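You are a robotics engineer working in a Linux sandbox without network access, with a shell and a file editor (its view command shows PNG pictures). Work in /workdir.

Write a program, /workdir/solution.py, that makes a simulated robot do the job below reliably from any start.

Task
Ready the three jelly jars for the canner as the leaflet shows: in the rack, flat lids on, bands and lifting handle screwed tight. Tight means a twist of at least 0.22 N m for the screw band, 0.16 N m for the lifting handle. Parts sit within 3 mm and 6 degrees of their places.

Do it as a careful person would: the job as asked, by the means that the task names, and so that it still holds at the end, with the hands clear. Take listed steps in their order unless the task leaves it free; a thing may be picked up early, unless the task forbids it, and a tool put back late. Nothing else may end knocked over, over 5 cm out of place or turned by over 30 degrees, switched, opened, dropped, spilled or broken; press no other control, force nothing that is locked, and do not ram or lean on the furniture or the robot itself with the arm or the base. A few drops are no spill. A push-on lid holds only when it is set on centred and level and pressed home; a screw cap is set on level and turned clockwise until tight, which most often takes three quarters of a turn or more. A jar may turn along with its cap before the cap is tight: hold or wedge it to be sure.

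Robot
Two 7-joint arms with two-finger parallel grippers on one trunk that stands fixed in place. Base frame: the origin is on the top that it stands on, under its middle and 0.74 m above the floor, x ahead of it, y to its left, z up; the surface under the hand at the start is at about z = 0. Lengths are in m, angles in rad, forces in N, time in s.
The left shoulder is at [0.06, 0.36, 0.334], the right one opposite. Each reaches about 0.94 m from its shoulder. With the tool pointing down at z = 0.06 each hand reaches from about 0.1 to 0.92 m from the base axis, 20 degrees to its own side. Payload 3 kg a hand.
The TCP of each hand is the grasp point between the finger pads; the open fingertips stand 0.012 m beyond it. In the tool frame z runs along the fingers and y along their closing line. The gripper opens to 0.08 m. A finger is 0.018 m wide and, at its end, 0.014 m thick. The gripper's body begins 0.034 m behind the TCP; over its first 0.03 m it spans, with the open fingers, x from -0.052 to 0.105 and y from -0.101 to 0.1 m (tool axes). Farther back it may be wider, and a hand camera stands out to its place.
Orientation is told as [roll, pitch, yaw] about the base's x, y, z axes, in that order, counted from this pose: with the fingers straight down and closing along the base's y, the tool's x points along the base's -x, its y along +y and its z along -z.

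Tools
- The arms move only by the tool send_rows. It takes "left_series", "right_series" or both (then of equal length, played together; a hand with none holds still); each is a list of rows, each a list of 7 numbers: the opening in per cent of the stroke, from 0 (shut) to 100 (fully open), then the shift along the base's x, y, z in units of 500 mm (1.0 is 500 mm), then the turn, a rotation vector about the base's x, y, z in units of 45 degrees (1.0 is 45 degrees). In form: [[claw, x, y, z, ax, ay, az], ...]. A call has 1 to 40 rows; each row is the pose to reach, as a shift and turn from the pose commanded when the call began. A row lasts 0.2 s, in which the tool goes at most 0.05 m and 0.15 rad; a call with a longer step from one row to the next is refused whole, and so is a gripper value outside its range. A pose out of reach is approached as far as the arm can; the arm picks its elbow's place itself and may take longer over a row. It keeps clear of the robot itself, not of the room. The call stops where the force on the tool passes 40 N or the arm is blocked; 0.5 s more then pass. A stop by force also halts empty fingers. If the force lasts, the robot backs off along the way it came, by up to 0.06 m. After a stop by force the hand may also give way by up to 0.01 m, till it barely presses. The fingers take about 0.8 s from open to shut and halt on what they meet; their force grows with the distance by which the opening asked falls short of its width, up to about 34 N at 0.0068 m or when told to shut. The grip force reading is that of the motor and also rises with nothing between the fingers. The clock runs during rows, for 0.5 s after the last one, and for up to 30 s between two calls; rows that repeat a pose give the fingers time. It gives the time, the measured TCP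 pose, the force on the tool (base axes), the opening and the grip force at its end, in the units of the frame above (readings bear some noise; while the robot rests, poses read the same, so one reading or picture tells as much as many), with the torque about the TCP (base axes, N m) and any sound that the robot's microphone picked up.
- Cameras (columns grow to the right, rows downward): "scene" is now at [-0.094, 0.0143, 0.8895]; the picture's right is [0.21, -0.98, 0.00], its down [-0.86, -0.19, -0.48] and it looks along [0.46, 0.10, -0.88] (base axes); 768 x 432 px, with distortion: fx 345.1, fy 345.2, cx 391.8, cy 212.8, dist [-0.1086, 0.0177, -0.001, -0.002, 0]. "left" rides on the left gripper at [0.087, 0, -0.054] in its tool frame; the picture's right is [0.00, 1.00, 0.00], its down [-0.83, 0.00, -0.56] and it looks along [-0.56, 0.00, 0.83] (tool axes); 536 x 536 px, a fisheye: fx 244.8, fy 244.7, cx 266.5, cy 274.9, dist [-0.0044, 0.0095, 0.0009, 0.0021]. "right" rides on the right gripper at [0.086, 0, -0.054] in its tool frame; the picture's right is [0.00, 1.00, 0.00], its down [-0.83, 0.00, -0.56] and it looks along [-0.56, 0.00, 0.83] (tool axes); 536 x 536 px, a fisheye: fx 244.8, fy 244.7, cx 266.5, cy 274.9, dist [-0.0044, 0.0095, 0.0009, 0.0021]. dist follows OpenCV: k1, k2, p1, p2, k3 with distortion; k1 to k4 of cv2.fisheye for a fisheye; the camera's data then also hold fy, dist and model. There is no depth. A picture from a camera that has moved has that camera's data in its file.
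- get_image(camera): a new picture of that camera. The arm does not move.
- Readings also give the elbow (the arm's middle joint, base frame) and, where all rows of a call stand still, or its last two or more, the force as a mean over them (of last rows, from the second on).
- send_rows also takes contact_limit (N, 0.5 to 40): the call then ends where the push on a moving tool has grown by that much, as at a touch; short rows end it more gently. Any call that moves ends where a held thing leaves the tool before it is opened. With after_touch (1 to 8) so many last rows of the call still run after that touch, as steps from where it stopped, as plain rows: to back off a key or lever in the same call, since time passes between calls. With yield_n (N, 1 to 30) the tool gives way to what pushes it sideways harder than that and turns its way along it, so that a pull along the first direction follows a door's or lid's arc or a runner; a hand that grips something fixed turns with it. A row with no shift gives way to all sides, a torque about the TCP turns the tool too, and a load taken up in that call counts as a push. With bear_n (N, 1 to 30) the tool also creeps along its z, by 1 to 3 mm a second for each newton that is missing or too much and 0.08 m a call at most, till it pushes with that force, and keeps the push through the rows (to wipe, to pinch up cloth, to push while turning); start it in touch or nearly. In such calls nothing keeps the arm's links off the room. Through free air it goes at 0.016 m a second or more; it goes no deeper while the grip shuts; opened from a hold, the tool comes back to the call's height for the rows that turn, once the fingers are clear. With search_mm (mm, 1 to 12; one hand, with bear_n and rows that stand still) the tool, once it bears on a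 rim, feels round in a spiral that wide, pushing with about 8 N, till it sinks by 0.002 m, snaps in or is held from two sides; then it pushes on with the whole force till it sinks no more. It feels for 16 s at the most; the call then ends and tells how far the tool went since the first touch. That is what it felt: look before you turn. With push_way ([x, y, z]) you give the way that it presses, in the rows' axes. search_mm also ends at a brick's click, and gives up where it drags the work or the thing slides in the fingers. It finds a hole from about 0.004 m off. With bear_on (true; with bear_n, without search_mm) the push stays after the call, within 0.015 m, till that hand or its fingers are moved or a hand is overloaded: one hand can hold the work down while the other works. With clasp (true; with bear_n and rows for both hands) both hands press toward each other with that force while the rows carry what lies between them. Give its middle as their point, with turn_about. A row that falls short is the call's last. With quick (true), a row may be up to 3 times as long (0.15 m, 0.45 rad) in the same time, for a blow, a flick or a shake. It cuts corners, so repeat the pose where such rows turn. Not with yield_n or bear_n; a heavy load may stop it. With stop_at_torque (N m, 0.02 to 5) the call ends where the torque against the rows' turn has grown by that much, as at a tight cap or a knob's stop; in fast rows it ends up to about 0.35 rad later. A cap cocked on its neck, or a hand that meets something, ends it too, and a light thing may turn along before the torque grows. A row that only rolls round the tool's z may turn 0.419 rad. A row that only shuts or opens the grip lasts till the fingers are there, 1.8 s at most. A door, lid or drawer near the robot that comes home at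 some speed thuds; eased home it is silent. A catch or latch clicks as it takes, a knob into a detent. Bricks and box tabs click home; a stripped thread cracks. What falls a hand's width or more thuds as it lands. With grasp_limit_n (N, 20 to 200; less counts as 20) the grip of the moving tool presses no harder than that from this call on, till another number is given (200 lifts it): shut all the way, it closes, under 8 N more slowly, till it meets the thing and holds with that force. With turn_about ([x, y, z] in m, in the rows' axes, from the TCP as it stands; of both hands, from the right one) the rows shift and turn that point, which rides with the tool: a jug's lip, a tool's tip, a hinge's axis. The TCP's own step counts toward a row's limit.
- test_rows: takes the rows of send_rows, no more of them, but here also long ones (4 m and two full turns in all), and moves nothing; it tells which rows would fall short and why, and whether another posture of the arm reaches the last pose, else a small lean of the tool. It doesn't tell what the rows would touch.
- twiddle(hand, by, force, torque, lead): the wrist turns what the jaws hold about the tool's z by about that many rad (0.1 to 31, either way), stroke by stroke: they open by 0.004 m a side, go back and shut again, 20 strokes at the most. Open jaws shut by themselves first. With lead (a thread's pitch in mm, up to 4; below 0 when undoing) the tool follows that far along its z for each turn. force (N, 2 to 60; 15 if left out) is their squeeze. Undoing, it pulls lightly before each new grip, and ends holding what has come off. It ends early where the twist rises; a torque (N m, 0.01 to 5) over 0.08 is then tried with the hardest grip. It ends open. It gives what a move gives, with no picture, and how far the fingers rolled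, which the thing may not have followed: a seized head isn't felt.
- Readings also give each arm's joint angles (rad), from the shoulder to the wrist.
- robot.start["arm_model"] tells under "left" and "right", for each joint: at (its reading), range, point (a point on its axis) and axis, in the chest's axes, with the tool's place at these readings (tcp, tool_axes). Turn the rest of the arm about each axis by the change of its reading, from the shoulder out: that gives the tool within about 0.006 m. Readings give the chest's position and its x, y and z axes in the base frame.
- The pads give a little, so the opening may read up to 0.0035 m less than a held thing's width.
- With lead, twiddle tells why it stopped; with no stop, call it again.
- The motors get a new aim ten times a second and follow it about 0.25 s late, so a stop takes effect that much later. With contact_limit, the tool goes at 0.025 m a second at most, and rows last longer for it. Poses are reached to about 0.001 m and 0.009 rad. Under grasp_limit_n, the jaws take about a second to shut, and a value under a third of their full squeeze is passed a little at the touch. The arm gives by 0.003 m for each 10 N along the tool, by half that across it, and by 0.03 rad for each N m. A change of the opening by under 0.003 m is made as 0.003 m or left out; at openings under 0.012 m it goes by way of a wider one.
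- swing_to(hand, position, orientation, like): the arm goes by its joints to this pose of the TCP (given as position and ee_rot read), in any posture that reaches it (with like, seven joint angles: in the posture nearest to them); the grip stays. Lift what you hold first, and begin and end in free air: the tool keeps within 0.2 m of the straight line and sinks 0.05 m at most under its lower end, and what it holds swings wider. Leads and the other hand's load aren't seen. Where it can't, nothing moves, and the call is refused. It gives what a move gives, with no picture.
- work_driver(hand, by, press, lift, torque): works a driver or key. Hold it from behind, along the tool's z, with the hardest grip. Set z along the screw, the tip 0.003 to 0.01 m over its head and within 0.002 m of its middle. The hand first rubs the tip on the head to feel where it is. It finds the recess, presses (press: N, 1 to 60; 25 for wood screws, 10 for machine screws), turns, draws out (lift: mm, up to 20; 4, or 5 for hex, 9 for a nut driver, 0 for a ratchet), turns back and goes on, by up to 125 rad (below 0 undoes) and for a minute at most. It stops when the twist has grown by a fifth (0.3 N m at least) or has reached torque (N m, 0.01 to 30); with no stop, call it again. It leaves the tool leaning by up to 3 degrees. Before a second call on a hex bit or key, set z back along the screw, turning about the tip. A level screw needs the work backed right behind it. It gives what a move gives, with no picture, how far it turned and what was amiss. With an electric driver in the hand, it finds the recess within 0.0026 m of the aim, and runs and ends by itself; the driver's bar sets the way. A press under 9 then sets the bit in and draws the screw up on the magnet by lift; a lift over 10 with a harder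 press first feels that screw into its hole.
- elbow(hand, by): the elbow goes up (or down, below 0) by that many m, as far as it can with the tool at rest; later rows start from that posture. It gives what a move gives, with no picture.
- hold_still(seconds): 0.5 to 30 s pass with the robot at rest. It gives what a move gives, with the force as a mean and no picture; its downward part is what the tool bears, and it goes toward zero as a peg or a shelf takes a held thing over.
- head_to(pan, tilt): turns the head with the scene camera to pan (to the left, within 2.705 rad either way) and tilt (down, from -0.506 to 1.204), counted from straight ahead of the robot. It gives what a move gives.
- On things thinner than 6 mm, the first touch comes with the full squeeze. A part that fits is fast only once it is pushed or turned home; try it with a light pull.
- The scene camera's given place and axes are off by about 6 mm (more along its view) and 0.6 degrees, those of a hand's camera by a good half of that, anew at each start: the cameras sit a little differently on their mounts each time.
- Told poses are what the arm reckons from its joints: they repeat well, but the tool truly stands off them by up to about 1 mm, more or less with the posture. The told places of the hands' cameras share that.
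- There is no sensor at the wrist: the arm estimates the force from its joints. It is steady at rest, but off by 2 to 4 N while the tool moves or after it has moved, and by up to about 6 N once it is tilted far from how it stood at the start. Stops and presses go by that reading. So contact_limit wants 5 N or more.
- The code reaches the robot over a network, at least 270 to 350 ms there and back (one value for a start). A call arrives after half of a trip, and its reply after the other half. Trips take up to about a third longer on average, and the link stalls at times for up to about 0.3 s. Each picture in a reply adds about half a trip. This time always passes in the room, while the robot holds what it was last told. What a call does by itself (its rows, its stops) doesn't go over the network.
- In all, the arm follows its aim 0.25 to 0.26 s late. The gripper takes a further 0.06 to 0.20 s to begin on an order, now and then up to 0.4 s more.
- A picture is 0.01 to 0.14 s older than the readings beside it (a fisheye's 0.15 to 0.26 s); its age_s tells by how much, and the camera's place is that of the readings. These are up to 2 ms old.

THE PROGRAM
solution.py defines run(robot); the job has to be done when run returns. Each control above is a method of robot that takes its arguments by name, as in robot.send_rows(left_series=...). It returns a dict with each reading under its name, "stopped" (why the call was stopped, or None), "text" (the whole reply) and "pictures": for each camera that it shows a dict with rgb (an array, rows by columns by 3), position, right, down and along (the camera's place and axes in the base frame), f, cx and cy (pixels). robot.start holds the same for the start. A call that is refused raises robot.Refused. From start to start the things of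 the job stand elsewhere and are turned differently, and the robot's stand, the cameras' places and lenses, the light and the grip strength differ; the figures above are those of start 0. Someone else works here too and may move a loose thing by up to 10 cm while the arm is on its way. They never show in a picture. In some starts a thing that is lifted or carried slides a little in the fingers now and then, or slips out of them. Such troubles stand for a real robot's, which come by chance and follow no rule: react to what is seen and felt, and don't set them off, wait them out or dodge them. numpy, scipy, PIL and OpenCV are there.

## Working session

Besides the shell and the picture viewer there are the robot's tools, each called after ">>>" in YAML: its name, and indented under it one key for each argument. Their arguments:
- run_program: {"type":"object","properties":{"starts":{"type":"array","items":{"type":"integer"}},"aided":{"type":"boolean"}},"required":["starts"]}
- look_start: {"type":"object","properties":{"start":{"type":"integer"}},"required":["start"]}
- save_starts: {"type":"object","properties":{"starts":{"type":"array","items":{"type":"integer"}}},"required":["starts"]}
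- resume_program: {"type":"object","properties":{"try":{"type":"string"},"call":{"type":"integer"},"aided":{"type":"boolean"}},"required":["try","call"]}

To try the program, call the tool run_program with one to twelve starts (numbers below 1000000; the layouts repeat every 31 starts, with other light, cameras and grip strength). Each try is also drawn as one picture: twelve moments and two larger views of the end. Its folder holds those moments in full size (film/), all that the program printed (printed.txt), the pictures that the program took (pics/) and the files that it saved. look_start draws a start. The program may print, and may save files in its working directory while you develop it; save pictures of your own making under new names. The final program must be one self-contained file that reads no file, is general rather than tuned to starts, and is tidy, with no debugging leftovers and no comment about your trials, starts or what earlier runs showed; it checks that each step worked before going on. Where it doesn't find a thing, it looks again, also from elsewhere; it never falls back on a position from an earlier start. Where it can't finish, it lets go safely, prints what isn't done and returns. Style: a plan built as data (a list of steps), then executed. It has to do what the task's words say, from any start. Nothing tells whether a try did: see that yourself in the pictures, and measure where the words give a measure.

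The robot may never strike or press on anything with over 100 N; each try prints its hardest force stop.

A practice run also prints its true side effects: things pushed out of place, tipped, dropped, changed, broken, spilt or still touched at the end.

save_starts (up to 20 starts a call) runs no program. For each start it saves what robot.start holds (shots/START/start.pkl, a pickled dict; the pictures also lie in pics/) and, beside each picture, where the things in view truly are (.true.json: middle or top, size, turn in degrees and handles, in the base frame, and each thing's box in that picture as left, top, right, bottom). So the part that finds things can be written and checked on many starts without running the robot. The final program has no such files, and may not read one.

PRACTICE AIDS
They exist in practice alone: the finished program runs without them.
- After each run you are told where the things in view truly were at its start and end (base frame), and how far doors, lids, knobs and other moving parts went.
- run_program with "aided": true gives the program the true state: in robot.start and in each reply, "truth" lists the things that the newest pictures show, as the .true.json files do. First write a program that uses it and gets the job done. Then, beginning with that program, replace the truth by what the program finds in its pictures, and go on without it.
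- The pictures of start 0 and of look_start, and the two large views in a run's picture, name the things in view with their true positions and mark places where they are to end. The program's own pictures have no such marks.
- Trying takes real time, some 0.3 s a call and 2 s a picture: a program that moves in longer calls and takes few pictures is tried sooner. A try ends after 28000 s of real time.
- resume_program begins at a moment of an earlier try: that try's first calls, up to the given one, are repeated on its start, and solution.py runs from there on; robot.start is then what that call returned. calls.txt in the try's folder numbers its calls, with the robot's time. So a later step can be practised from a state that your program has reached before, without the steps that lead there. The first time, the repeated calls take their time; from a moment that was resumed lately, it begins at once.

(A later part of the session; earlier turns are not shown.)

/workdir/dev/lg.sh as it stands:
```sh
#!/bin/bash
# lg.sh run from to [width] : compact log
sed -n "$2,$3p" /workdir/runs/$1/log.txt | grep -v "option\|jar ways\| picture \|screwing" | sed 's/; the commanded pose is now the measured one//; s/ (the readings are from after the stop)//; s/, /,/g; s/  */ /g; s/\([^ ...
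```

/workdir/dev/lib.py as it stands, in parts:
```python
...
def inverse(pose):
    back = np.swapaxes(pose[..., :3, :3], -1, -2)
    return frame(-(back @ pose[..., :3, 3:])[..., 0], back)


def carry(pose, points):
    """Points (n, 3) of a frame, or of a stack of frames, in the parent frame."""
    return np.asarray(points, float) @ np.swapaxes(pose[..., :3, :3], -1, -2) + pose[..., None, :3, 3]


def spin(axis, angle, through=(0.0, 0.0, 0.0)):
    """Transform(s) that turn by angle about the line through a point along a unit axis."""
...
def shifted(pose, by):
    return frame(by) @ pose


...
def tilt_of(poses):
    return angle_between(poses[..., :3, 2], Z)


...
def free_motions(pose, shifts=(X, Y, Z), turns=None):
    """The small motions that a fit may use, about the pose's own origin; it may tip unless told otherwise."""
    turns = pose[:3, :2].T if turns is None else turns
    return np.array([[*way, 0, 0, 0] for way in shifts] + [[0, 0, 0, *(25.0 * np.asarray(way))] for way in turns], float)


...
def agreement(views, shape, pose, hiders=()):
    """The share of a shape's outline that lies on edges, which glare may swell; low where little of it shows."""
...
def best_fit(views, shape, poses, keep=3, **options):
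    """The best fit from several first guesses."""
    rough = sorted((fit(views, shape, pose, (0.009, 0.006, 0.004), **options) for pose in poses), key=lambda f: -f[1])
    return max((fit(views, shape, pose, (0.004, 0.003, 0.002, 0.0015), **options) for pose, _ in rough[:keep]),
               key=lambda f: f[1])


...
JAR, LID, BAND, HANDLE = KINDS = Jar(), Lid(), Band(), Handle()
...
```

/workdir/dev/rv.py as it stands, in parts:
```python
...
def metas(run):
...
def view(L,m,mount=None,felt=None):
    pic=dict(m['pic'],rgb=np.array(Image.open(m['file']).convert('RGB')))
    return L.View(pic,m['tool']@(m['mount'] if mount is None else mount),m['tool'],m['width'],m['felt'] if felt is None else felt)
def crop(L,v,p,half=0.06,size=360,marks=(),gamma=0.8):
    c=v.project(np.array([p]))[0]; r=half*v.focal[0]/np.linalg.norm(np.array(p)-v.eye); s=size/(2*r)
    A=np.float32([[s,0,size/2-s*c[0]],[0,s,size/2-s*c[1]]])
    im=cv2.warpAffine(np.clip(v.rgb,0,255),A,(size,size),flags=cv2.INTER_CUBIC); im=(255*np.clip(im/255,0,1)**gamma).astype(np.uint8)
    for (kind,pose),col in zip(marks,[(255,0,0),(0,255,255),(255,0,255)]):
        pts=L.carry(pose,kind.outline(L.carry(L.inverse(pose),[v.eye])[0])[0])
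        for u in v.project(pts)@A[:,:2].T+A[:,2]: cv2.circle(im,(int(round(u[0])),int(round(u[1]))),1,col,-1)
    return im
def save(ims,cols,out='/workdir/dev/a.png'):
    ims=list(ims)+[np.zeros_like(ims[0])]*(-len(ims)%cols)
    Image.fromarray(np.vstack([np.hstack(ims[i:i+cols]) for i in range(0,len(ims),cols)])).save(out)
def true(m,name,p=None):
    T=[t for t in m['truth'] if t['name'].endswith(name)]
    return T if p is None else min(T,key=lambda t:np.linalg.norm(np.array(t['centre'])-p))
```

```bash
cd /workdir; for s in 0 1 4 9 18 24; do echo == $s; grep -A2 "^     hold\|^     grip" runs/023_start$s/log.txt | grep "hold\|grip\|by touch\|after SLIP" | sed 's/, /,/g; s/  */ /g; s/\([^0-9]\)0\./\1./g; s/ \[[^]]*\] [-0-9.]*$//' | paste -sd' ' | sed 's/ hold /\nH /g; s/ grip /\nG /g' | grep -B1 "after SLIP" | sed 's/ERR [a-z]* //g' | grep -v "^--" | cut -c1-250; done
```

```text
== 0
H (.1 .0 9.6 p.0 r.0) sighted (-1.6 1.1 9.3 p2.7 r-1.1) .86  by touch [-. -. -.5] tilt .4 true 0 
G lid was (-1.6 1.1 9.3 p2.7 r-1.1) .69 now (.7 1.6 7.5 p-.0 r-1.7) .96  by touch [-.8 .5 .7] tilt .2 true 1  after SLIP [ 1.4 1. -1.1] tilt 2.7 true 1 
H (-.4 .0 10.4 p.0 r.0) sighted (.0 .3 8.7 p-.5 r-.2) .88  by touch [-.5 .5 .5] tilt .1 true 0 
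G lid was (.0 .3 8.7 p-.5 r-.2) .66 now (-1.4 .8 9.6 p-.4 r-.1) .88  by touch [-.5 .2 .2] tilt .2 true 0  after SLIP [-1.9 .7 1.1] tilt .2 true 0 
H (.2 .0 10.1 p.0 r.0) sighted (-9.0 -.8 16.1 p-1.4 r8.6) .59  by touch [.8 .5 .5] tilt .3 true 1 
G lid was (-9.0 -.8 16.1 p-1.4 r8.6) .36 now (-10.6 -1.2 14.5 p6.4 r.2) .80  by touch [1.5 .2 .2] tilt .2 true 1  after SLIP [ .6 -1. -.1] tilt 11.4 true 1 
== 1
H (-10.1 .0 4.9 p64.0 r.0) sighted (-5.8 .7 2.2 p63.9 r-.0) .57  by touch [ .9 -.5 .4] tilt 88.6 true 90 
G jar was (-5.8 .7 2.2 p63.9 r-.0) .51 now (-10.0 .6 4.3 p61.7 r.0) .88  by touch [-.1 -1. .8] tilt .1 true 2  after SLIP [-4.2 -1.1 3. ] tilt 2.2 true 2 
H (.5 .0 10.2 p-4.0 r.0) sighted (1.3 .7 6.9 p-8.1 r.2) .89  by touch [ .7 -.5 -.5] tilt .2 true 0 
G lid was (1.3 .7 6.9 p-8.1 r.2) .47 now (-.7 1.2 9.2 p-5.0 r.5) .87  by touch [ .8 -.9 .8] tilt .2 true 0  after SLIP [-1.4 -.4 3. ] tilt 3.1 true 0 
H (.3 .0 10.6 p.0 r.0) sighted (1.1 1.0 8.3 p-3.1 r.7) .88  by touch [-.1 -.4 -.5] tilt .3 true 0 
G lid was (1.1 1.0 8.3 p-3.1 r.7) .70 now (-.9 .5 10.1 p-.3 r.1) .91  by touch [ .2 -.9 .2] tilt .2 true 0  after SLIP [-1.9 -1.3 1.9] tilt 2.7 true 0 
== 4
H (-.4 .0 11.6 p.0 r.0) sighted (.1 .6 7.4 p4.4 r-.0) .43  by touch [-.4 .5 . ] tilt .3 true 0 
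G jar was (.1 .6 7.4 p4.4 r-.0) .40 now (1.4 .7 11.3 p-.1 r-.0) .67  by touch [-2.1 .8 -.6] tilt .2 true 0  after SLIP [-.5 .9 3.2] tilt 4.6 true 0 
H (-10.1 .0 6.4 p56.0 r.0) sighted (-10.5 1.1 5.7 p57.4 r.0) .66  by touch [ .3 -.7 -.5] tilt 87.7 true 88 
G jar was (-10.5 1.1 5.7 p57.4 r.0) .65 now (-8.1 1.0 1.9 p65.8 r.0) .87  by touch [-.2 -1. -1.5] tilt .1 true 1  after SLIP [ 2.1 -1. -5.2] tilt 8.4 true 1 
H (.5 .0 12.7 p-4.0 r.0) sighted (3.9 .3 10.6 p10.6 r-.0) .32  by touch [-.8 .6 .1] tilt .1 true 0 
G jar was (3.9 .3 10.6 p10.6 r-.0) .23 now (3.6 .5 12.2 p2.1 r.0) .47  by touch [-2.4 -. 1.6] tilt .2 true 5  after SLIP [-2.4 .2 3.7] tilt 8.4 true 5 
H (.6 .0 12.5 p-4.0 r.0) sighted (1.5 .6 10.9 p-4.3 r.0) .47  by touch [-.3 -.2 . ] tilt .2 true 0 
G jar was (1.5 .6 10.9 p-4.3 r.0) .32 now (2.3 .8 12.2 p1.7 r.0) .53  by touch [-.3 .1 -.5] tilt .1 true 0  after SLIP [.3 .3 .7] tilt 6.1 true 0 
H (.5 .0 12.1 p-4.0 r.0) sighted (1.3 .8 10.3 p-3.7 r-.0) .37  by touch [-.8 .4 .1] tilt .2 true 0 
G jar was (1.3 .8 10.3 p-3.7 r-.0) .24 now (1.3 .4 13.4 p-1.6 r-.0) .59  by touch [-.2 .1 -3.1] tilt .2 true 2  after SLIP [-.3 -.3 -. ] tilt 1.9 true 2 
H (-11.2 .0 5.3 p64.0 r.0) sighted (-9.4 1.5 8.0 p58.5 r.0) .58  by touch [-.1 -.3 -.8] tilt 91.1 true 92 
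G jar was (-9.4 1.5 8.0 p58.5 r.0) .28 now (-13.0 .6 5.2 p63.7 r.0) .92  by touch [ 1.1 -.6 -2.9] tilt .3 true 3  after SLIP [-2.2 -1.5 -6. ] tilt 5.4 true 3 
H (.5 .0 10.3 p.0 r.0) sighted (-.7 .1 10.8 p1.3 r2.0) .87  by touch [-.2 -.2 -.5] tilt .0 true 0 
G lid was (-.7 .1 10.8 p1.3 r2.0) .60 now (1.3 .9 9.3 p-1.0 r.6) .95  by touch [-.5 -. .6] tilt .0 true 0  after SLIP [ 1.4 .8 -.9] tilt 2.7 true 0 
== 9
H (-.5 .0 12.1 p4.0 r.0) sighted (1.8 .8 10.6 p6.5 r.0) .47  by touch [-.7 -.3 -. ] tilt .0 true 0 
G jar was (1.8 .8 10.6 p6.5 r.0) .36 now (.3 .6 10.9 p4.4 r.0) .63  by touch [ .8 .5 -.2] tilt .3 true 0  after SLIP [-.6 .3 .1] tilt 1.9 true 0 
H (-1.0 .0 12.2 p4.0 r.0) sighted (.5 .9 11.2 p6.3 r.0) .44  by touch [-.1 .5 -. ] tilt .4 true 0 
G jar was (.5 .9 11.2 p6.3 r.0) .50 now (-.0 .3 10.9 p4.2 r-.0) .83  by touch [. .8 .4] tilt .1 true 0  after SLIP [-.4 .2 .1] tilt 2.1 true 0 
H (1.3 .0 12.6 p-8.0 r.0) sighted (2.9 .7 11.1 p-6.1 r-.0) .52  by touch [-.7 -.3 -.1] tilt 21.1 true 22 
G jar was (2.9 .7 11.1 p-6.1 r-.0) .43 now (2.6 .5 11.6 p-7.0 r-.0) .72  by touch [-.3 .2 -.1] tilt .2 true 0  after SLIP [-.6 -. .4] tilt 1.1 true 0 
H (-.1 .0 10.7 p.0 r.0) sighted (1.5 .5 7.7 p-2.9 r1.1) .89  by touch [ .2 -.1 -.5] tilt .1 true 0 
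G lid was (1.5 .5 7.7 p-2.9 r1.1) .41 now (-.6 1.2 8.9 p.3 r-.7) .81  by touch [-.1 -.2 .3] tilt .1 true 0  after SLIP [-2.4 .5 1.5] tilt 3.6 true 0 
H (.4 .0 9.0 p-4.0 r.0) sighted (1.5 .6 6.9 p-4.2 r3.8) .36  by touch [-.2 .2 .5] tilt .3 true 0 
G band was (.4 .0 9.0 p-4.0 r.0) .17 now (1.8 .7 6.6 p-4.3 r.9) .77  by touch [-.6 .1 -.1] tilt .2 true 0  after SLIP [ .8 .8 -2.4] tilt 1.0 true 0 
H (-4.8 .0 6.7 p40.0 r.0) sighted (-5.1 .8 7.1 p43.9 r-.8) .74  by touch [ .6 . -1.5] tilt 20.6 true 19 
G band was (-5.1 .8 7.1 p43.9 r-.8) .32 now (-4.2 .4 4.9 p65.4 r.9) .62  by touch [ 1.2 .5 -1.2] tilt .1 true 3  after SLIP [ 2.2 .2 -3.3] tilt 21.6 true 3 
H (43.5 .0 26.0 p-64.0 r.0) sighted (37.6 1.2 19.6 p-76.9 r-.0) .45  by touch [-.4 -.8 -.3] tilt 87.0 true 85 
G handle was (37.6 1.2 19.6 p-76.9 r-.0) .36 now (45.1 .5 21.1 p-71.0 r-.0) .61  by touch [-.1 -.3 -2.9] tilt .2 true 4  after SLIP [ 6.8 -1.1 -.8] tilt 5.6 true 4 
G handle was (42.1 .9 27.2 p-54.3 r.0) .42 now (47.6 .4 20.4 p-63.7 r.0) .62  by touch [.5 .3 .5] tilt .1 true 0 
G handle was (42.1 .9 27.2 p-54.3 r.0) .30 now (40.4 .1 28.4 p-56.1 r.0) .71  by touch [ .8 .3 -1.2] tilt 84.7 true 83  after SLIP [-.9 -.5 .1] tilt 86.5 true 83
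== 18
H (-.2 .0 11.9 p.0 r.0) sighted (1.4 .9 11.1 p1.5 r.0) .30  by touch [ .1 -.2 . ] tilt .3 true 0 
G jar was (-.2 .0 11.9 p.0 r.0) .28 now (.3 .8 11.4 p-.6 r-.0) .51  by touch [-.5 -.4 -.1] tilt .3 true 1  after SLIP [-. .4 -.6] tilt .9 true 1 
H (.5 .0 11.8 p.0 r.0) sighted (1.4 .8 11.4 p-.8 r-.0) .56  by touch [-1. -.7 . ] tilt .2 true 0 
G jar was (1.4 .8 11.4 p-.8 r-.0) .33 now (1.3 1.0 12.6 p-.4 r.0) .62  by touch [-1.1 -.3 -1.3] tilt .3 true 0  after SLIP [-1.1 -.1 -. ] tilt .5 true 0 
H (.3 .0 10.4 p.0 r.0) sighted (1.0 .5 8.9 p-1.9 r.1) .91  by touch [-.2 -.4 -.5] tilt .3 true 0 
G lid was (1.0 .5 8.9 p-1.9 r.1) .65 now (.9 .1 8.4 p-.9 r2.6) .88  by touch [-.7 -.2 -.1] tilt .3 true 1  after SLIP [-.7 -.7 -.7] tilt 2.5 true 1 
H (.1 .0 10.4 p4.0 r.0) sighted (-.0 .7 8.8 p5.2 r.0) .86  by touch [ .3 .2 -.5] tilt .3 true 0 
G lid was (-.0 .7 8.8 p5.2 r.0) .51 now (2.8 2.9 7.2 p.8 r-6.3) .72  by touch [ . .6 -.3] tilt .3 true 0  after SLIP [ 2.9 2.9 -1.9] tilt 7.9 true 0 
G lid was (2.8 2.9 7.2 p.8 r-6.3) .61 now (.4 .4 9.9 p.5 r1.1) .87  by touch [ 3. 2.6 -1.4] tilt .2 true 8  after SLIP [ .6 -.1 1.2] tilt 7.7 true 8
== 24
H (1.0 .0 10.1 p-4.0 r.0) sighted (.0 1.2 9.6 p-3.5 r1.2) .85  by touch [-.6 -.2 -.5] tilt .4 true 0 
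G lid was (.0 1.2 9.6 p-3.5 r1.2) .59 now (-.6 .5 10.0 p-4.4 r2.0) .95  by touch [ .1 -.4 -.5] tilt .1 true 1  after SLIP [-.6 -1.1 -.2] tilt 1.2 true 1 
H (.8 .0 10.2 p-4.0 r.0) sighted (-.7 .7 9.9 p-2.4 r.0) .88  by touch [-1.1 .5 -.4] tilt .4 true 0 
G lid was (-.7 .7 9.9 p-2.4 r.0) .51 now (.1 .9 9.9 p-4.0 r-.5) .90  by touch [-.9 -. -.3] tilt .2 true 1  after SLIP [-.2 .2 -.4] tilt 1.7 true 1 
```

```bash
cd /workdir; cat > dev/slip.py <<'E'
import sys; sys.path.insert(0,'/workdir/dev')
import numpy as np, lib as L, rv
from lib import *
np.set_printoptions(precision=1,suppress=True,linewidth=200)
K={k.name:k for k in L.KINDS}
def sight(view,kind,tool,grips,pivot):
    axes=tool[:3,:3].T
    def motions(pose):
        lever=pose[:3,3]-carry(tool,[pivot])[0]
        ways=free_motions(pose,(axes[1],axes[2]),(axes[1],))
        ways[2,:3]=np.cross(ways[2,3:],lever)
        return ways
    pose,score=best_fit([view],kind,tool@np.array(grips),motions=motions)
    return inverse(tool)@pose,score
def param(g,g0,pivot):
    d=g@inverse(g0); th=np.degrees(np.arctan2(d[0,2],d[2,2])); s=(carry(d,[pivot])[0]-pivot)*1000
    return np.array([s[0],s[1],s[2],th])
for run in sys.argv[1:]:
    M=rv.metas(run); last=None
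    for n,m in M.items():
        if not m['held']: last=None; continue
        kind=K[m['held']]; v=rv.view(L,m); tool=m['tool']
        first=last is None
        if first: g0=m['grip']; pivot=np.array([0,0,0.0103 if kind is LID else 0.0])
        t=rv.true(m,kind.name,(tool@g0)[:3,3]) if rv.true(m,kind.name) else None
        if t is None: continue
        et=1000*(carry(inverse(tool),[t['centre']])[0]-g0[:3,3])
        if first:
            g,sc=sight(v,kind,tool,[g0],pivot); last=g; stays=agreement([v],kind,tool@g0)
        else:
            stays=agreement([v],kind,tool@last)
            g,sc=sight(v,kind,tool,[shifted(spin(Y,np.radians(p),pivot)@last,s*Z) for p in (0,-8,8) for s in (0,0.005)],pivot)
        print(run[4:],n,'H' if first else '  G',kind.name,'true',et,'tilt %.0f/%d'%(np.degrees(tilt_of(tool@g0)),t['tilt']),'| fit',param(g,g0,pivot),'%.2f -> %.2f'%(stays,sc), '' if first else 'diff %s'%param(g,last,pivot)[2:])
E
python3 dev/slip.py 023_start0 023_start1 023_start4 023_start9 023_start18 023_start24 > /tmp/slip.txt; sed 's/  */ /g; s/\([^0-9]\)0\./\1./g; s/^start//' /tmp/slip.txt | grep jar | cut -c1-130
```

```text
0 45 H jar true [-.1 . -. ] tilt 0/0 | fit [-. .6 -.7 .6] .27 -> .38 
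0 48 G jar true [-.3 -.2 .2] tilt 0/0 | fit [-. .8 -.9 .4] .58 -> .70 diff [-.3 -.2]
0 62 H jar true [ .1 -.4 -. ] tilt 0/0 | fit [-. .7 -.5 1.6] .25 -> .34 
0 65 G jar true [ 1. -. .3] tilt 0/0 | fit [ . .9 -.3 .8] .42 -> .46 diff [ .2 -.7]
0 154 H jar true [ .9 -.5 -.6] tilt 0/0 | fit [-. .8 -1.1 .7] .21 -> .51 
0 158 G jar true [ .6 -.8 .1] tilt 0/1 | fit [ .2 .6 -1.2 .4] .54 -> .59 diff [-.1 -.2]
0 180 H jar true [-. -.7 -. ] tilt 0/0 | fit [-. .4 -1.5 -.1] .20 -> .48 
0 184 G jar true [-.1 -1.2 -.4] tilt 0/0 | fit [-. .5 -1.5 -. ] .54 -> .54 diff [. .]
1 43 H jar true [-1.3 -.2 -. ] tilt 0/0 | fit [ . .4 -.2 -3.5] .28 -> .42 
1 46 G jar true [-1.4 -.6 .1] tilt 0/0 | fit [ . .5 -.5 -.5] .37 -> .52 diff [-.4 3. ]
1 60 H jar true [. .3 . ] tilt 0/0 | fit [-. .5 -. -3.5] .30 -> .53 
1 63 G jar true [-.9 .8 -1. ] tilt 0/0 | fit [ .1 .4 -.2 .2] .37 -> .58 diff [-.2 3.8]
1 82 H jar true [-.9 .5 -.4] tilt 89/90 | fit [-.6 .5 -1.9 -.3] .15 -> .66 
1 86 G jar true [ .1 1. -.8] tilt 0/2 | fit [-1. .8 -.1 9.6] .54 -> .73 diff [1.7 9.9]
1 106 H jar true [-.2 -. -. ] tilt 0/0 | fit [-.1 1.1 -1.4 .4] .24 -> .56 
1 111 G jar true [ .8 .7 -.3] tilt 0/0 | fit [-.1 1.1 -1.1 .6] .52 -> .56 diff [.2 .2]
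4 44 H jar true [ .4 -.5 .3] tilt 0/0 | fit [-. .2 -.8 -.1] .32 -> .83 
4 47 G jar true [ .5 -1. .3] tilt 0/0 | fit [-.8 .3 -.7 -.9] .75 -> .82 diff [ .1 -.8]
4 67 H jar true [ .4 -.5 -. ] tilt 0/0 | fit [-. .6 -1. .1] .20 -> .39 
4 70 G jar true [ 2.1 -.8 .6] tilt 0/0 | fit [. .6 1.3 1.9] .29 -> .47 diff [2.3 1.8]
4 86 H jar true [-.3 .7 .5] tilt 88/88 | fit [-. 1.1 -.5 -1. ] .32 -> .63 
4 90 G jar true [.2 1. 1.5] tilt 0/1 | fit [-.2 1. .3 -.1] .62 -> .81 diff [.8 .9]
4 92 G jar true [.1 .6 1.8] tilt 8/8 | fit [ . .4 1.2 -4.1] .61 -> .68 diff [ 1.7 -3.1]
4 112 H jar true [ .6 .1 -. ] tilt 0/0 | fit [-. .7 -.5 1.9] .22 -> .31 
4 116 G jar true [1.3 .2 .5] tilt 0/1 | fit [-. .6 -.8 1.4] .34 -> .36 diff [-.3 -.5]
4 135 H jar true [ .8 -.6 -.1] tilt 0/0 | fit [-.1 .3 -1.6 -. ] .18 -> .27 
4 143 G jar true [ 2.4 . -1.6] tilt 0/5 | fit [ .7 .4 -1.8 4.1] .30 -> .61 diff [-.3 4.1]
4 146 G jar true [ 1.8 -.5 -1.1] tilt 8/3 | fit [-.2 .1 .5 5.8] .16 -> .51 diff [2. 5.8]
4 165 H jar true [ .8 -.1 -.1] tilt 0/0 | fit [-. .5 -.2 1.7] .30 -> .39 
4 170 G jar true [ .7 .7 -.6] tilt 0/0 | fit [-.2 .4 -.1 1.8] .44 -> .45 diff [.1 .1]
4 188 H jar true [ .3 .2 -. ] tilt 0/0 | fit [-. .6 -.7 1.4] .27 -> .43 
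4 197 G jar true [ .3 -.1 .5] tilt 0/0 | fit [ . .8 -.5 .3] .39 -> .44 diff [ .2 -1.1]
4 199 G jar true [1.6 . .5] tilt 6/6 | fit [ . .5 -.6 .1] .42 -> .48 diff [ .1 -1.3]
4 217 H jar true [ .8 -.4 -.1] tilt 0/0 | fit [-.1 .6 -.9 .7] .16 -> .29 
4 222 G jar true [ .2 -.1 3.1] tilt 0/2 | fit [ .5 .4 2. -1.8] .24 -> .53 diff [ 2.9 -2.5]
4 241 H jar true [ 1.2 -.4 -.2] tilt 0/0 | fit [ . .6 -1.2 1.6] .33 -> .39 
4 245 G jar true [ 1.2 -.1 .1] tilt 0/0 | fit [ .1 .5 -1.7 .5] .52 -> .61 diff [-.4 -1. ]
4 260 H jar true [.1 .3 .8] tilt 91/92 | fit [-.2 1.8 3.2 7.1] .26 -> .11 
4 264 G jar true [-1.1 .6 2.9] tilt 0/3 | fit [-1.4 .6 -.9 -1.9] .16 -> .91 diff [-4. -9.1]
4 266 G jar true [-.9 .7 2.9] tilt 5/8 | fit [-1.2 .6 -1.2 -2.9] .18 -> .83 diff [ -4.4 -10. ]
4 286 H jar true [ .6 -.3 . ] tilt 0/0 | fit [-. .5 -1. .9] .33 -> .57 
4 289 G jar true [.2 .6 . ] tilt 0/0 | fit [-. .4 -1. .8] .54 -> .55 diff [-.1 -.1]
9 45 H jar true [.7 .3 . ] tilt 0/0 | fit [-. .6 -.3 -3.1] .27 -> .42 
9 48 G jar true [-.8 -.5 .2] tilt 0/0 | fit [-. .5 -.8 -.3] .42 -> .61 diff [-.5 2.8]
9 62 H jar true [ .1 -.5 . ] tilt 0/0 | fit [-. 1. -.1 -2.7] .29 -> .40 
9 65 G jar true [-. -.8 -.4] tilt 0/0 | fit [-. .3 -.7 .1] .35 -> .79 diff [-.6 2.8]
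9 81 H jar true [.7 .3 .1] tilt 21/22 | fit [ . .7 -1.3 .4] .39 -> .57 
9 85 G jar true [ .3 -.2 .1] tilt 0/0 | fit [ .1 .5 -.9 1.6] .42 -> .60 diff [.4 1.2]
18 44 H jar true [-.1 .2 -. ] tilt 0/0 | fit [. .7 1. .1] .19 -> .28 
18 47 G jar true [.5 .4 .1] tilt 0/1 | fit [ . .8 -.3 .9] .38 -> .51 diff [-1.3 .8]
18 62 H jar true [-.6 .2 .6] tilt 21/21 | fit [ . .9 -.4 .2] .57 -> .63 
18 83 H jar true [ . -.6 .6] tilt 90/90 | fit [-. -.2 -.2 . ] .70 -> .83 
18 88 G jar true [-.4 .2 .9] tilt 15/15 | fit [-.1 -.2 -.2 .2] .92 -> .95 diff [. .2]
18 110 H jar true [ 1. .7 -. ] tilt 0/0 | fit [-. .7 .3 1.2] .31 -> .52 
18 114 G jar true [1.1 .3 1.3] tilt 0/0 | fit [-. .9 1.1 .4] .41 -> .61 diff [ .9 -.9]
18 131 H jar true [-.4 -.3 .6] tilt 92/92 | fit [-.1 .4 -.8 -.8] .31 -> .55 
18 135 G jar true [-.3 .3 .8] tilt 15/14 | fit [-.4 .6 -1.8 -3.4] .20 -> .35 diff [-1. -2.6]
18 153 H jar true [.9 .3 .1] tilt 0/0 | fit [-. .8 -.4 .8] .33 -> .62 
18 157 G jar true [ .5 .7 -.2] tilt 0/0 | fit [ . .8 -.4 .9] .49 -> .50 diff [-. .1]
24 46 H jar true [-.4 -. -. ] tilt 0/0 | fit [-. -.6 -.6 .7] .21 -> .32 
24 49 G jar true [-.9 -.2 .5] tilt 0/1 | fit [ . -.6 -.6 -.7] .40 -> .56 diff [-. -1.4]
24 63 H jar true [-.3 -.3 . ] tilt 0/0 | fit [ . .2 .6 -.9] .24 -> .26 
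24 66 G jar true [-1.1 .1 -.3] tilt 0/0 | fit [ .1 -.3 -.7 . ] .27 -> .45 diff [-1.3 .9]
24 80 H jar true [ 1.1 -.6 -.6] tilt 17/19 | fit [ . -1. -2.1 4.6] .15 -> .49 
24 83 G jar true [ 1.7 -.2 -.8] tilt 0/2 | fit [ .7 -1. -2.2 5.1] .49 -> .57 diff [-.1 .5]
```

```bash
sed 's/  */ /g; s/\([^0-9]\)0\./\1./g; s/^start//' /tmp/slip.txt | grep -v jar | grep " G \|handle" | sed 's/fit \[[^]]*\]//' | cut -c1-130
```

```text
0 203 G lid true [ .8 -.5 -.7] tilt 0/1 |  .74 -> .81 diff [.3 .8]
0 210 G lid true [ 1.2 -.3 -.3] tilt 3/3 |  .73 -> .86 diff [ .1 -.1]
0 229 G lid true [ .5 -.2 -.2] tilt 0/0 |  .64 -> .86 diff [.2 .5]
0 250 G lid true [-1.5 -.2 -.2] tilt 0/1 |  .65 -> .94 diff [-1.2 -2.5]
0 268 G band true [ 1.4 -. .1] tilt 0/0 |  .53 -> .61 diff [-.7 .8]
0 313 G band true [ .5 .2 -.9] tilt 0/0 |  .39 -> .43 diff [ .8 -1.8]
0 356 G band true [ .8 .4 -.1] tilt 0/0 |  .73 -> .81 diff [-.2 . ]
0 397 H handle true [-.1 -.7 . ] tilt 0/1 |  .42 -> .62 
0 402 G handle true [-.5 -.6 .3] tilt 0/0 |  .55 -> .56 diff [-.1 -.8]
1 129 G lid true [-.8 .9 -.8] tilt 0/0 |  .50 -> .90 diff [ 1.3 -2.3]
1 146 G lid true [-.2 .9 -.2] tilt 0/0 |  .74 -> .89 diff [ .8 -1.7]
1 163 G lid true [-.2 -.1 -.4] tilt 0/1 |  .53 -> .64 diff [-.6 .5]
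1 182 G band true [-.8 .8 .2] tilt 0/0 |  .58 -> .60 diff [. .2]
4 307 G lid true [ .5 . -.6] tilt 0/0 |  .58 -> .91 diff [-.5 2.5]
4 324 G lid true [-1. .2 -.3] tilt 0/0 |  .67 -> .83 diff [.6 1.4]
4 341 G lid true [-1. .6 .1] tilt 0/0 |  .82 -> .96 diff [. .7]
4 358 G band true [.2 .7 .5] tilt 0/0 |  .54 -> .58 diff [ .1 -.2]
4 469 G band true [ 2.6 1.2 -1.4] tilt 0/2 |  .23 -> .36 diff [ 4.1 -6.9]
4 525 G band true [ .9 .4 -.3] tilt 0/0 |  .51 -> .52 diff [ .2 -.3]
9 106 G lid true [-.1 -.3 .2] tilt 0/0 |  .63 -> .73 diff [ .8 -.4]
9 133 G lid true [-.1 -.3 -.4] tilt 0/2 |  .78 -> .84 diff [-.8 .2]
9 153 G lid true [ .1 .2 -.3] tilt 0/0 |  .46 -> .80 diff [-.7 -1.7]
9 170 G lid true [-.5 -.1 -.1] tilt 0/1 |  .81 -> .85 diff [-. -.4]
9 187 G band true [ .6 -.1 .1] tilt 0/0 |  .76 -> .79 diff [ . -.3]
9 235 G band true [-.7 -.2 1.5] tilt 0/0 |  .46 -> .45 diff [ 1.2 -1.4]
9 357 G band true [-1.2 -.5 1.2] tilt 0/3 |  .35 -> .48 diff [ .7 -8.6]
9 359 G band true [-1.8 -. 1.5] tilt 7/5 |  .29 -> .43 diff [ 1.2 -9.9]
9 389 G band true [ .6 .1 -.4] tilt 0/1 |  .48 -> .56 diff [-. .5]
9 412 G band true [1.3 .4 .1] tilt 0/0 |  .67 -> .82 diff [-1. 1.3]
9 481 H handle true [-.2 .5 .7] tilt 95/93 |  .30 -> .48 
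9 486 G handle true [-.8 .1 2.7] tilt 0/3 |  .44 -> .57 diff [.3 7. ]
9 490 G handle true [-1.1 .8 2.9] tilt 85/82 |  .61 -> .60 diff [.5 .2]
9 509 H handle true [-1.1 -.7 1.2] tilt 85/85 |  .33 -> .45 
9 563 H handle true [.4 .8 .3] tilt 87/85 |  .50 -> .49 
9 567 G handle true [.1 .3 2.9] tilt 0/4 |  .39 -> .59 diff [ .9 -2.8]
9 576 G handle true [-.2 .4 2.4] tilt 91/87 |  .40 -> .66 diff [ 1.8 -3.1]
9 602 H handle true [-.6 .1 .2] tilt 85/85 |  .35 -> .52 
9 607 G handle true [-.5 -.3 -.5] tilt 0/0 |  .42 -> .57 diff [-.8 5.1]
9 612 G handle true [-.8 -.3 1.2] tilt 85/83 |  .36 -> .71 diff [ .4 -.7]
18 194 G lid true [.7 .2 .1] tilt 0/1 |  .63 -> .70 diff [-1.4 -1. ]
18 212 G lid true [-. -.6 .3] tilt 0/0 |  .51 -> .69 diff [1.8 4.6]
18 219 G lid true [-.1 -.3 -.1] tilt 8/8 |  .43 -> .84 diff [.2 5.2]
24 102 G lid true [-.7 .1 .2] tilt 0/1 |  .76 -> .81 diff [ .8 -.3]
24 119 G lid true [-.1 .4 .5] tilt 0/1 |  .71 -> .73 diff [-. -.2]
24 136 G lid true [.9 . .3] tilt 0/1 |  .45 -> .89 diff [1.1 .9]
24 155 G band true [ 1.1 -. -.2] tilt 0/0 |  .68 -> .72 diff [-.4 .3]
24 258 G band true [ .5 -.3 -1.6] tilt 0/0 |  .53 -> .56 diff [ .7 -.8]
24 345 G band true [-.5 . .3] tilt 0/1 |  .43 -> .47 diff [-.3 -.3]
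24 369 G band true [.1 .4 .3] tilt 0/0 |  .47 -> .52 diff [-.1 -.6]
24 513 H handle true [-.1 -.3 -2.5] tilt 80/78 |  .44 -> .65 
24 517 G handle true [-. -1. -3.1] tilt 0/2 |  .45 -> .61 diff [-.2 3.3]
```

```bash
cd /workdir; dev/lg.sh 023_start9 1183 1615 150 | grep -v "found\|^ #\|^route\|rack rim\|rack turn\|ERR \(jar\|lid\|band\)\| cup \|stack" | head -90; cat > /tmp/t3.py <<'E'
import sys; sys.path.insert(0,'/workdir/dev')
import numpy as np, lib as L, rv
M=rv.metas('023_start9'); ims=[]
for n in (481,486,563,567,602,607):
    m=M[n]; v=rv.view(L,m); P=m['tool']@m['grip']
    ims.append(rv.crop(L,v,P[:3,3],0.11,440,[(L.HANDLE,P)],0.6))
rv.save(ims,3)
E
python3 /tmp/t3.py
```

```text
STEP lifting handle onto the stud
PLAN handle [.4539 .0804 .0172] tilt 93 3
PLAN handle [.4539 .0804 .0172] tilt 93 None
TROUBLE there is no room to grasp a handle
 ERR rack [-.5 1.1 -. ] tilt .0 true 0 [.306,-.061,.013] -95.0
 ERR handle [ .3 -.3 -. ] tilt 94.0 true 93 [.452,.081,.02] 135.0
STEP lifting handle onto the stud
PLAN handle [.4523 .0807 .02 ] tilt 94 3
 near handle [-1. .5] [-.4094 .1873 .712 ] [-.597 .458] .58
 ERR handle [-.7 .3 .7] tilt 95.0 true 93 [.452,.081,.02] 135.0
 hold (44.0 .0 30.1 p-64.0 r.0) sighted (44.2 .8 30.3 p-62.2 r.0) .46
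 ERR handle by touch [ .2 -.5 -.7] tilt 95.0 true 93 [.452,.081,.02] 136.0
 grip handle was (44.2 .8 30.3 p-62.2 r.0) .44 now (44.0 1.2 23.3 p-75.0 r.0) .53
 ERR handle by touch [ .8 -.1 -2.7] tilt .1 true 3 [.304,-.058,.145] 87.0
TROUBLE the rack does not show
 grip handle was (44.2 .8 30.3 p-62.2 r.0) .56 now (42.9 1.1 28.0 p-69.3 r.0) .70
 ERR handle by touch [ 1.1 -.8 -2.9] tilt 84.8 true 82 [.441,.29,.096] -138.0
STEP lifting handle onto the stud
PLAN handle [.4399 .29 .0151] tilt 85 3
 near handle [-1.7 .2] [-1.2 -.1 -1.5] [-.0212 .0192] .65
 ERR handle [.7 1. 1.6] tilt 85.3 true 85 [.438,.289,.012] -136.0
 hold (44.1 .0 21.6 p-64.0 r.0) sighted (45.5 1.6 23.3 p-59.8 r.0) .45
 ERR handle by touch [ 1.1 .7 -1.2] tilt 85.3 true 85 [.438,.289,.012] -136.0
TROUBLE the handle is no longer between the fingers
 ERR rack [-.2 -. -. ] tilt .0 true 0 [.306,-.061,.013] -95.0
 ERR handle [ 169.8 -348.1 75. ] tilt .0 true 85 [.295,.284,.012] -54.0
STEP lifting handle onto the stud
PLAN handle [ .4648 -.0641 .087 ] tilt 0 3
 near handle [ .1691 -.629 ] [ .6793 -.3503 . ] [ .995 -.1282] .36
 ERR handle [ 171.5 -348.6 75. ] tilt .0 true 85 [.295,.284,.012] -54.0
TROUBLE the fingers did not close on the handle
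 ERR rack [ .6 -.8 -. ] tilt .0 true 0 [.306,-.061,.013] -95.0
STEP lifting handle onto the stud
fixtures [(array([.312 ,.1218]),np.float32(.7100407)),(array([ .3116,-.3014]),np.float32(.7957393))] [ .5791 -.0907] .8673
 ERR handle [-.2 -. -.5] tilt 87.2 true 85 [.295,.284,.012] -54.0
PLAN handle [.2948 .284 .0115] tilt 87 3
 near handle [ .1612 -.4467] [-.0251 -.0942 .7291] [ .1559 -.344 ] .70
 ERR handle [-. -.5 .3] tilt 87.1 true 85 [.295,.284,.012] -54.0
 hold (43.5 .0 26.0 p-64.0 r.0) sighted (37.6 1.2 19.6 p-76.9 r-.0) .45
 ERR handle by touch [-.4 -.8 -.3] tilt 87.0 true 85 [.296,.283,.012] -54.0
 grip handle was (37.6 1.2 19.6 p-76.9 r-.0) .36 now (45.1 .5 21.1 p-71.0 r-.0) .61
 ERR handle by touch [-.1 -.3 -2.9] tilt .2 true 4 [.306,-.064,.144] -40.0
 ERR handle after SLIP [ 6.8 -1.1 -.8] tilt 5.6 true 4 [.306,-.064,.144] -40.0
TROUBLE the rack does not show
 grip handle was (45.1 .5 21.1 p-71.0 r-.0) .60 now (43.9 .4 21.9 p-71.9 r-.0) .72
 ERR handle by touch [ 7. -1.1 -.2] tilt 84.8 true 87 [.371,.282,.095] -1.0
 ERR handle [-.7 .9 .8] tilt 85.1 true 85 [.369,.283,.012] -1.0
STEP lifting handle onto the stud
PLAN handle [.3683 .2839 .0128] tilt 85 3
 near handle [ .8876 -.6669] [ .4466 -.2379 -.1908] [ .163 -.2779] .71
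 ERR handle [-.1 .4 .6] tilt 85.1 true 85 [.369,.283,.012] -1.0
 hold (40.6 .0 27.8 p-56.0 r.0) sighted (42.1 .9 27.2 p-54.3 r.0) .58
 ERR handle by touch [ .6 -.1 -.2] tilt 85.0 true 85 [.369,.283,.012] -1.0
 grip handle was (42.1 .9 27.2 p-54.3 r.0) .42 now (47.6 .4 20.4 p-63.7 r.0) .62
 ERR handle by touch [.5 .3 .5] tilt .1 true 0 [.306,-.062,.146] -45.0
TROUBLE the rack does not show
 grip handle was (42.1 .9 27.2 p-54.3 r.0) .30 now (40.4 .1 28.4 p-56.1 r.0) .71
 ERR handle by touch [ .8 .3 -1.2] tilt 84.7 true 83 [.37,.288,.097] .0
 ERR handle after SLIP [-.9 -.5 .1] tilt 86.5 true 83 [.37,.288,.097] .0
```

View /workdir/dev/a.png

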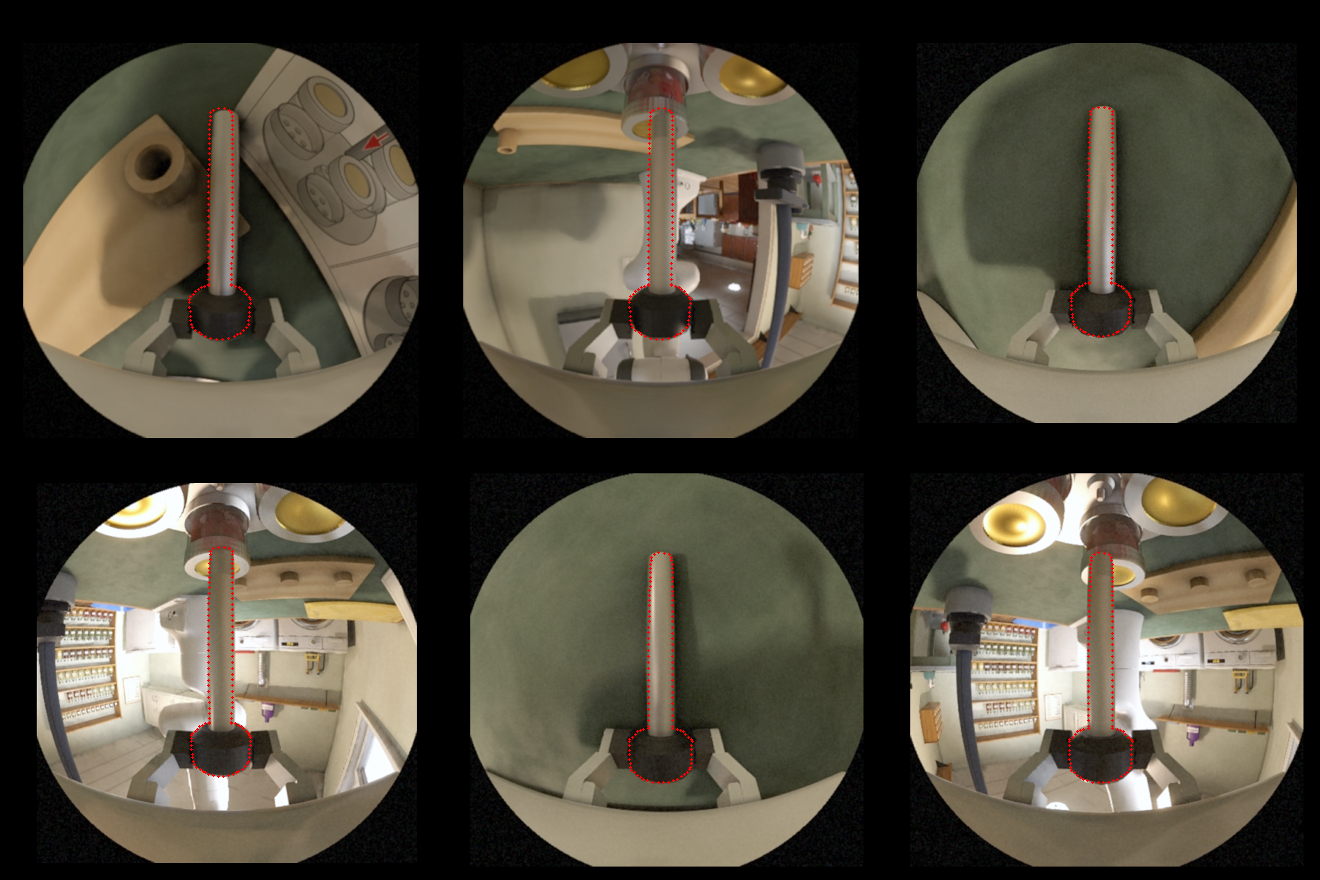

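```bash
cd /workdir; for s in 18 4; do echo == $s; grep -n "^STEP\|^TROUBLE\|^PLAN\|^REFUSED" runs/023_start$s/log.txt | sed 's/, /,/g; s/  */ /g; s/\([^0-9]\)0\./\1./g' | cut -c1-100 | awk '{k=$0; sub(/^[0-9]*:/,"",k); if(k!=p) print; p=k}' | grep -v "^[0-9]*:STEP\|REFUSED" | head -60; done
```

```text
== 18
112:PLAN jar [.415 .1901 .043 ] tilt 0 0
160:PLAN jar [.315 .2608 .0377] tilt 19 1
179:TROUBLE the jar is no longer between the fingers
216:PLAN jar [.149 .1516 .0244] tilt 85 1
217:PLAN jar [.3389 .3218 .0264] tilt 92 1
218:PLAN jar [.149 .1516 .0244] tilt 85 None
287:PLAN jar [ .1606 -.0763 .031 ] tilt 0 1
337:PLAN jar [.3389 .3218 .0264] tilt 92 2
338:PLAN jar [.3389 .3218 .0264] tilt 92 None
361:TROUBLE the left arm has no way to put the jar down
393:PLAN jar [.3715 .3752 .031 ] tilt 0 2
435:PLAN lid [ .2799 -.2024 .0295] tilt 0 0
463:TROUBLE the lid is no longer between the fingers
514:PLAN lid [ .3676 -.2155 .0295] tilt 0 0
565:PLAN lid [.5044 .043 .0025] tilt 0 1
566:PLAN lid [ .4546 -.2288 .0295] tilt 0 1
628:PLAN lid [.5044 .043 .0025] tilt 0 2
629:PLAN lid [.5044 .043 .0025] tilt 0 None
630:TROUBLE there is no room to grasp a lid
680:PLAN lid [.5049 .0431 .0025] tilt 0 2
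681:PLAN lid [.5049 .0431 .0025] tilt 0 None
682:TROUBLE there is no room to grasp a lid
732:PLAN lid [.5049 .0422 .0025] tilt 0 2
733:PLAN lid [.5049 .0422 .0025] tilt 0 None
734:TROUBLE there is no room to grasp a lid
782:PLAN lid [.5048 .0432 .0025] tilt 0 2
783:PLAN lid [.5048 .0432 .0025] tilt 0 None
784:TROUBLE there is no room to grasp a lid
834:PLAN lid [.5044 .0425 .0025] tilt 0 2
835:PLAN lid [.5044 .0425 .0025] tilt 0 None
836:TROUBLE there is no room to grasp a lid
883:PLAN lid [.5037 .0421 .0025] tilt 0 2
884:PLAN lid [.5037 .0421 .0025] tilt 0 None
885:TROUBLE there is no room to grasp a lid
934:PLAN lid [.5047 .0428 .0025] tilt 0 2
935:PLAN lid [.5047 .0428 .0025] tilt 0 None
936:TROUBLE there is no room to grasp a lid
== 4
108:PLAN jar [.2164 .4737 .031 ] tilt 0 0
109:PLAN jar [.3238 .5094 .027 ] tilt 86 0
110:PLAN jar [.4171 .5027 .0263] tilt 89 0
111:PLAN jar [.2164 .4737 .031 ] tilt 0 None
178:PLAN jar [.3704 .6799 .031 ] tilt 0 0
220:PLAN jar [.3238 .5094 .027 ] tilt 86 1
221:PLAN jar [.4171 .5027 .0263] tilt 89 1
222:PLAN jar [.3238 .5094 .027 ] tilt 86 None
291:PLAN jar [.3654 .681 .031 ] tilt 0 1
311:TROUBLE the left arm has no way to put the jar down
349:PLAN jar [.3708 .6786 .031 ] tilt 0 1
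372:TROUBLE the left arm has no way to put the jar down
415:PLAN jar [.4384 .6783 .031 ] tilt 0 1
437:TROUBLE the left arm has no way to put the jar down
478:PLAN jar [.3692 .6791 .031 ] tilt 0 1
500:TROUBLE the left arm has no way to put the jar down
546:PLAN jar [.3686 .679 .031 ] tilt 0 1
567:TROUBLE the left arm has no way to put the jar down
604:PLAN jar [.3708 .6795 .031 ] tilt 0 1
647:PLAN jar [.4171 .5027 .0263] tilt 89 2
648:PLAN jar [.4171 .5027 .0263] tilt 89 None
716:PLAN jar [.3651 .6097 .031 ] tilt 0 2
757:PLAN lid [.3411 .0193 .0295] tilt 0 0
805:PLAN lid [.4292 .0252 .0295] tilt 0 1
846:PLAN lid [.2532 .0136 .0295] tilt 0 2
891:PLAN band [ .3475 -.0666 .0195] tilt 0 0
1012:TROUBLE the band does not come tight
1066:TROUBLE the band does not sit in its place
1117:TROUBLE the band does not sit in its place
1180:TROUBLE the band does not show in its place
1218:PLAN band [ .4774 -.089 .0138] tilt 16 1
1316:TROUBLE the band does not show in its place
1357:PLAN band [ .2621 -.1204 .0168] tilt 23 2
1443:TROUBLE the band does not sit in its place
1556:TROUBLE no lid shows on the table
1621:TROUBLE no lid shows on the table
1692:TROUBLE no lid shows on the table
1762:TROUBLE no lid shows on the table
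```

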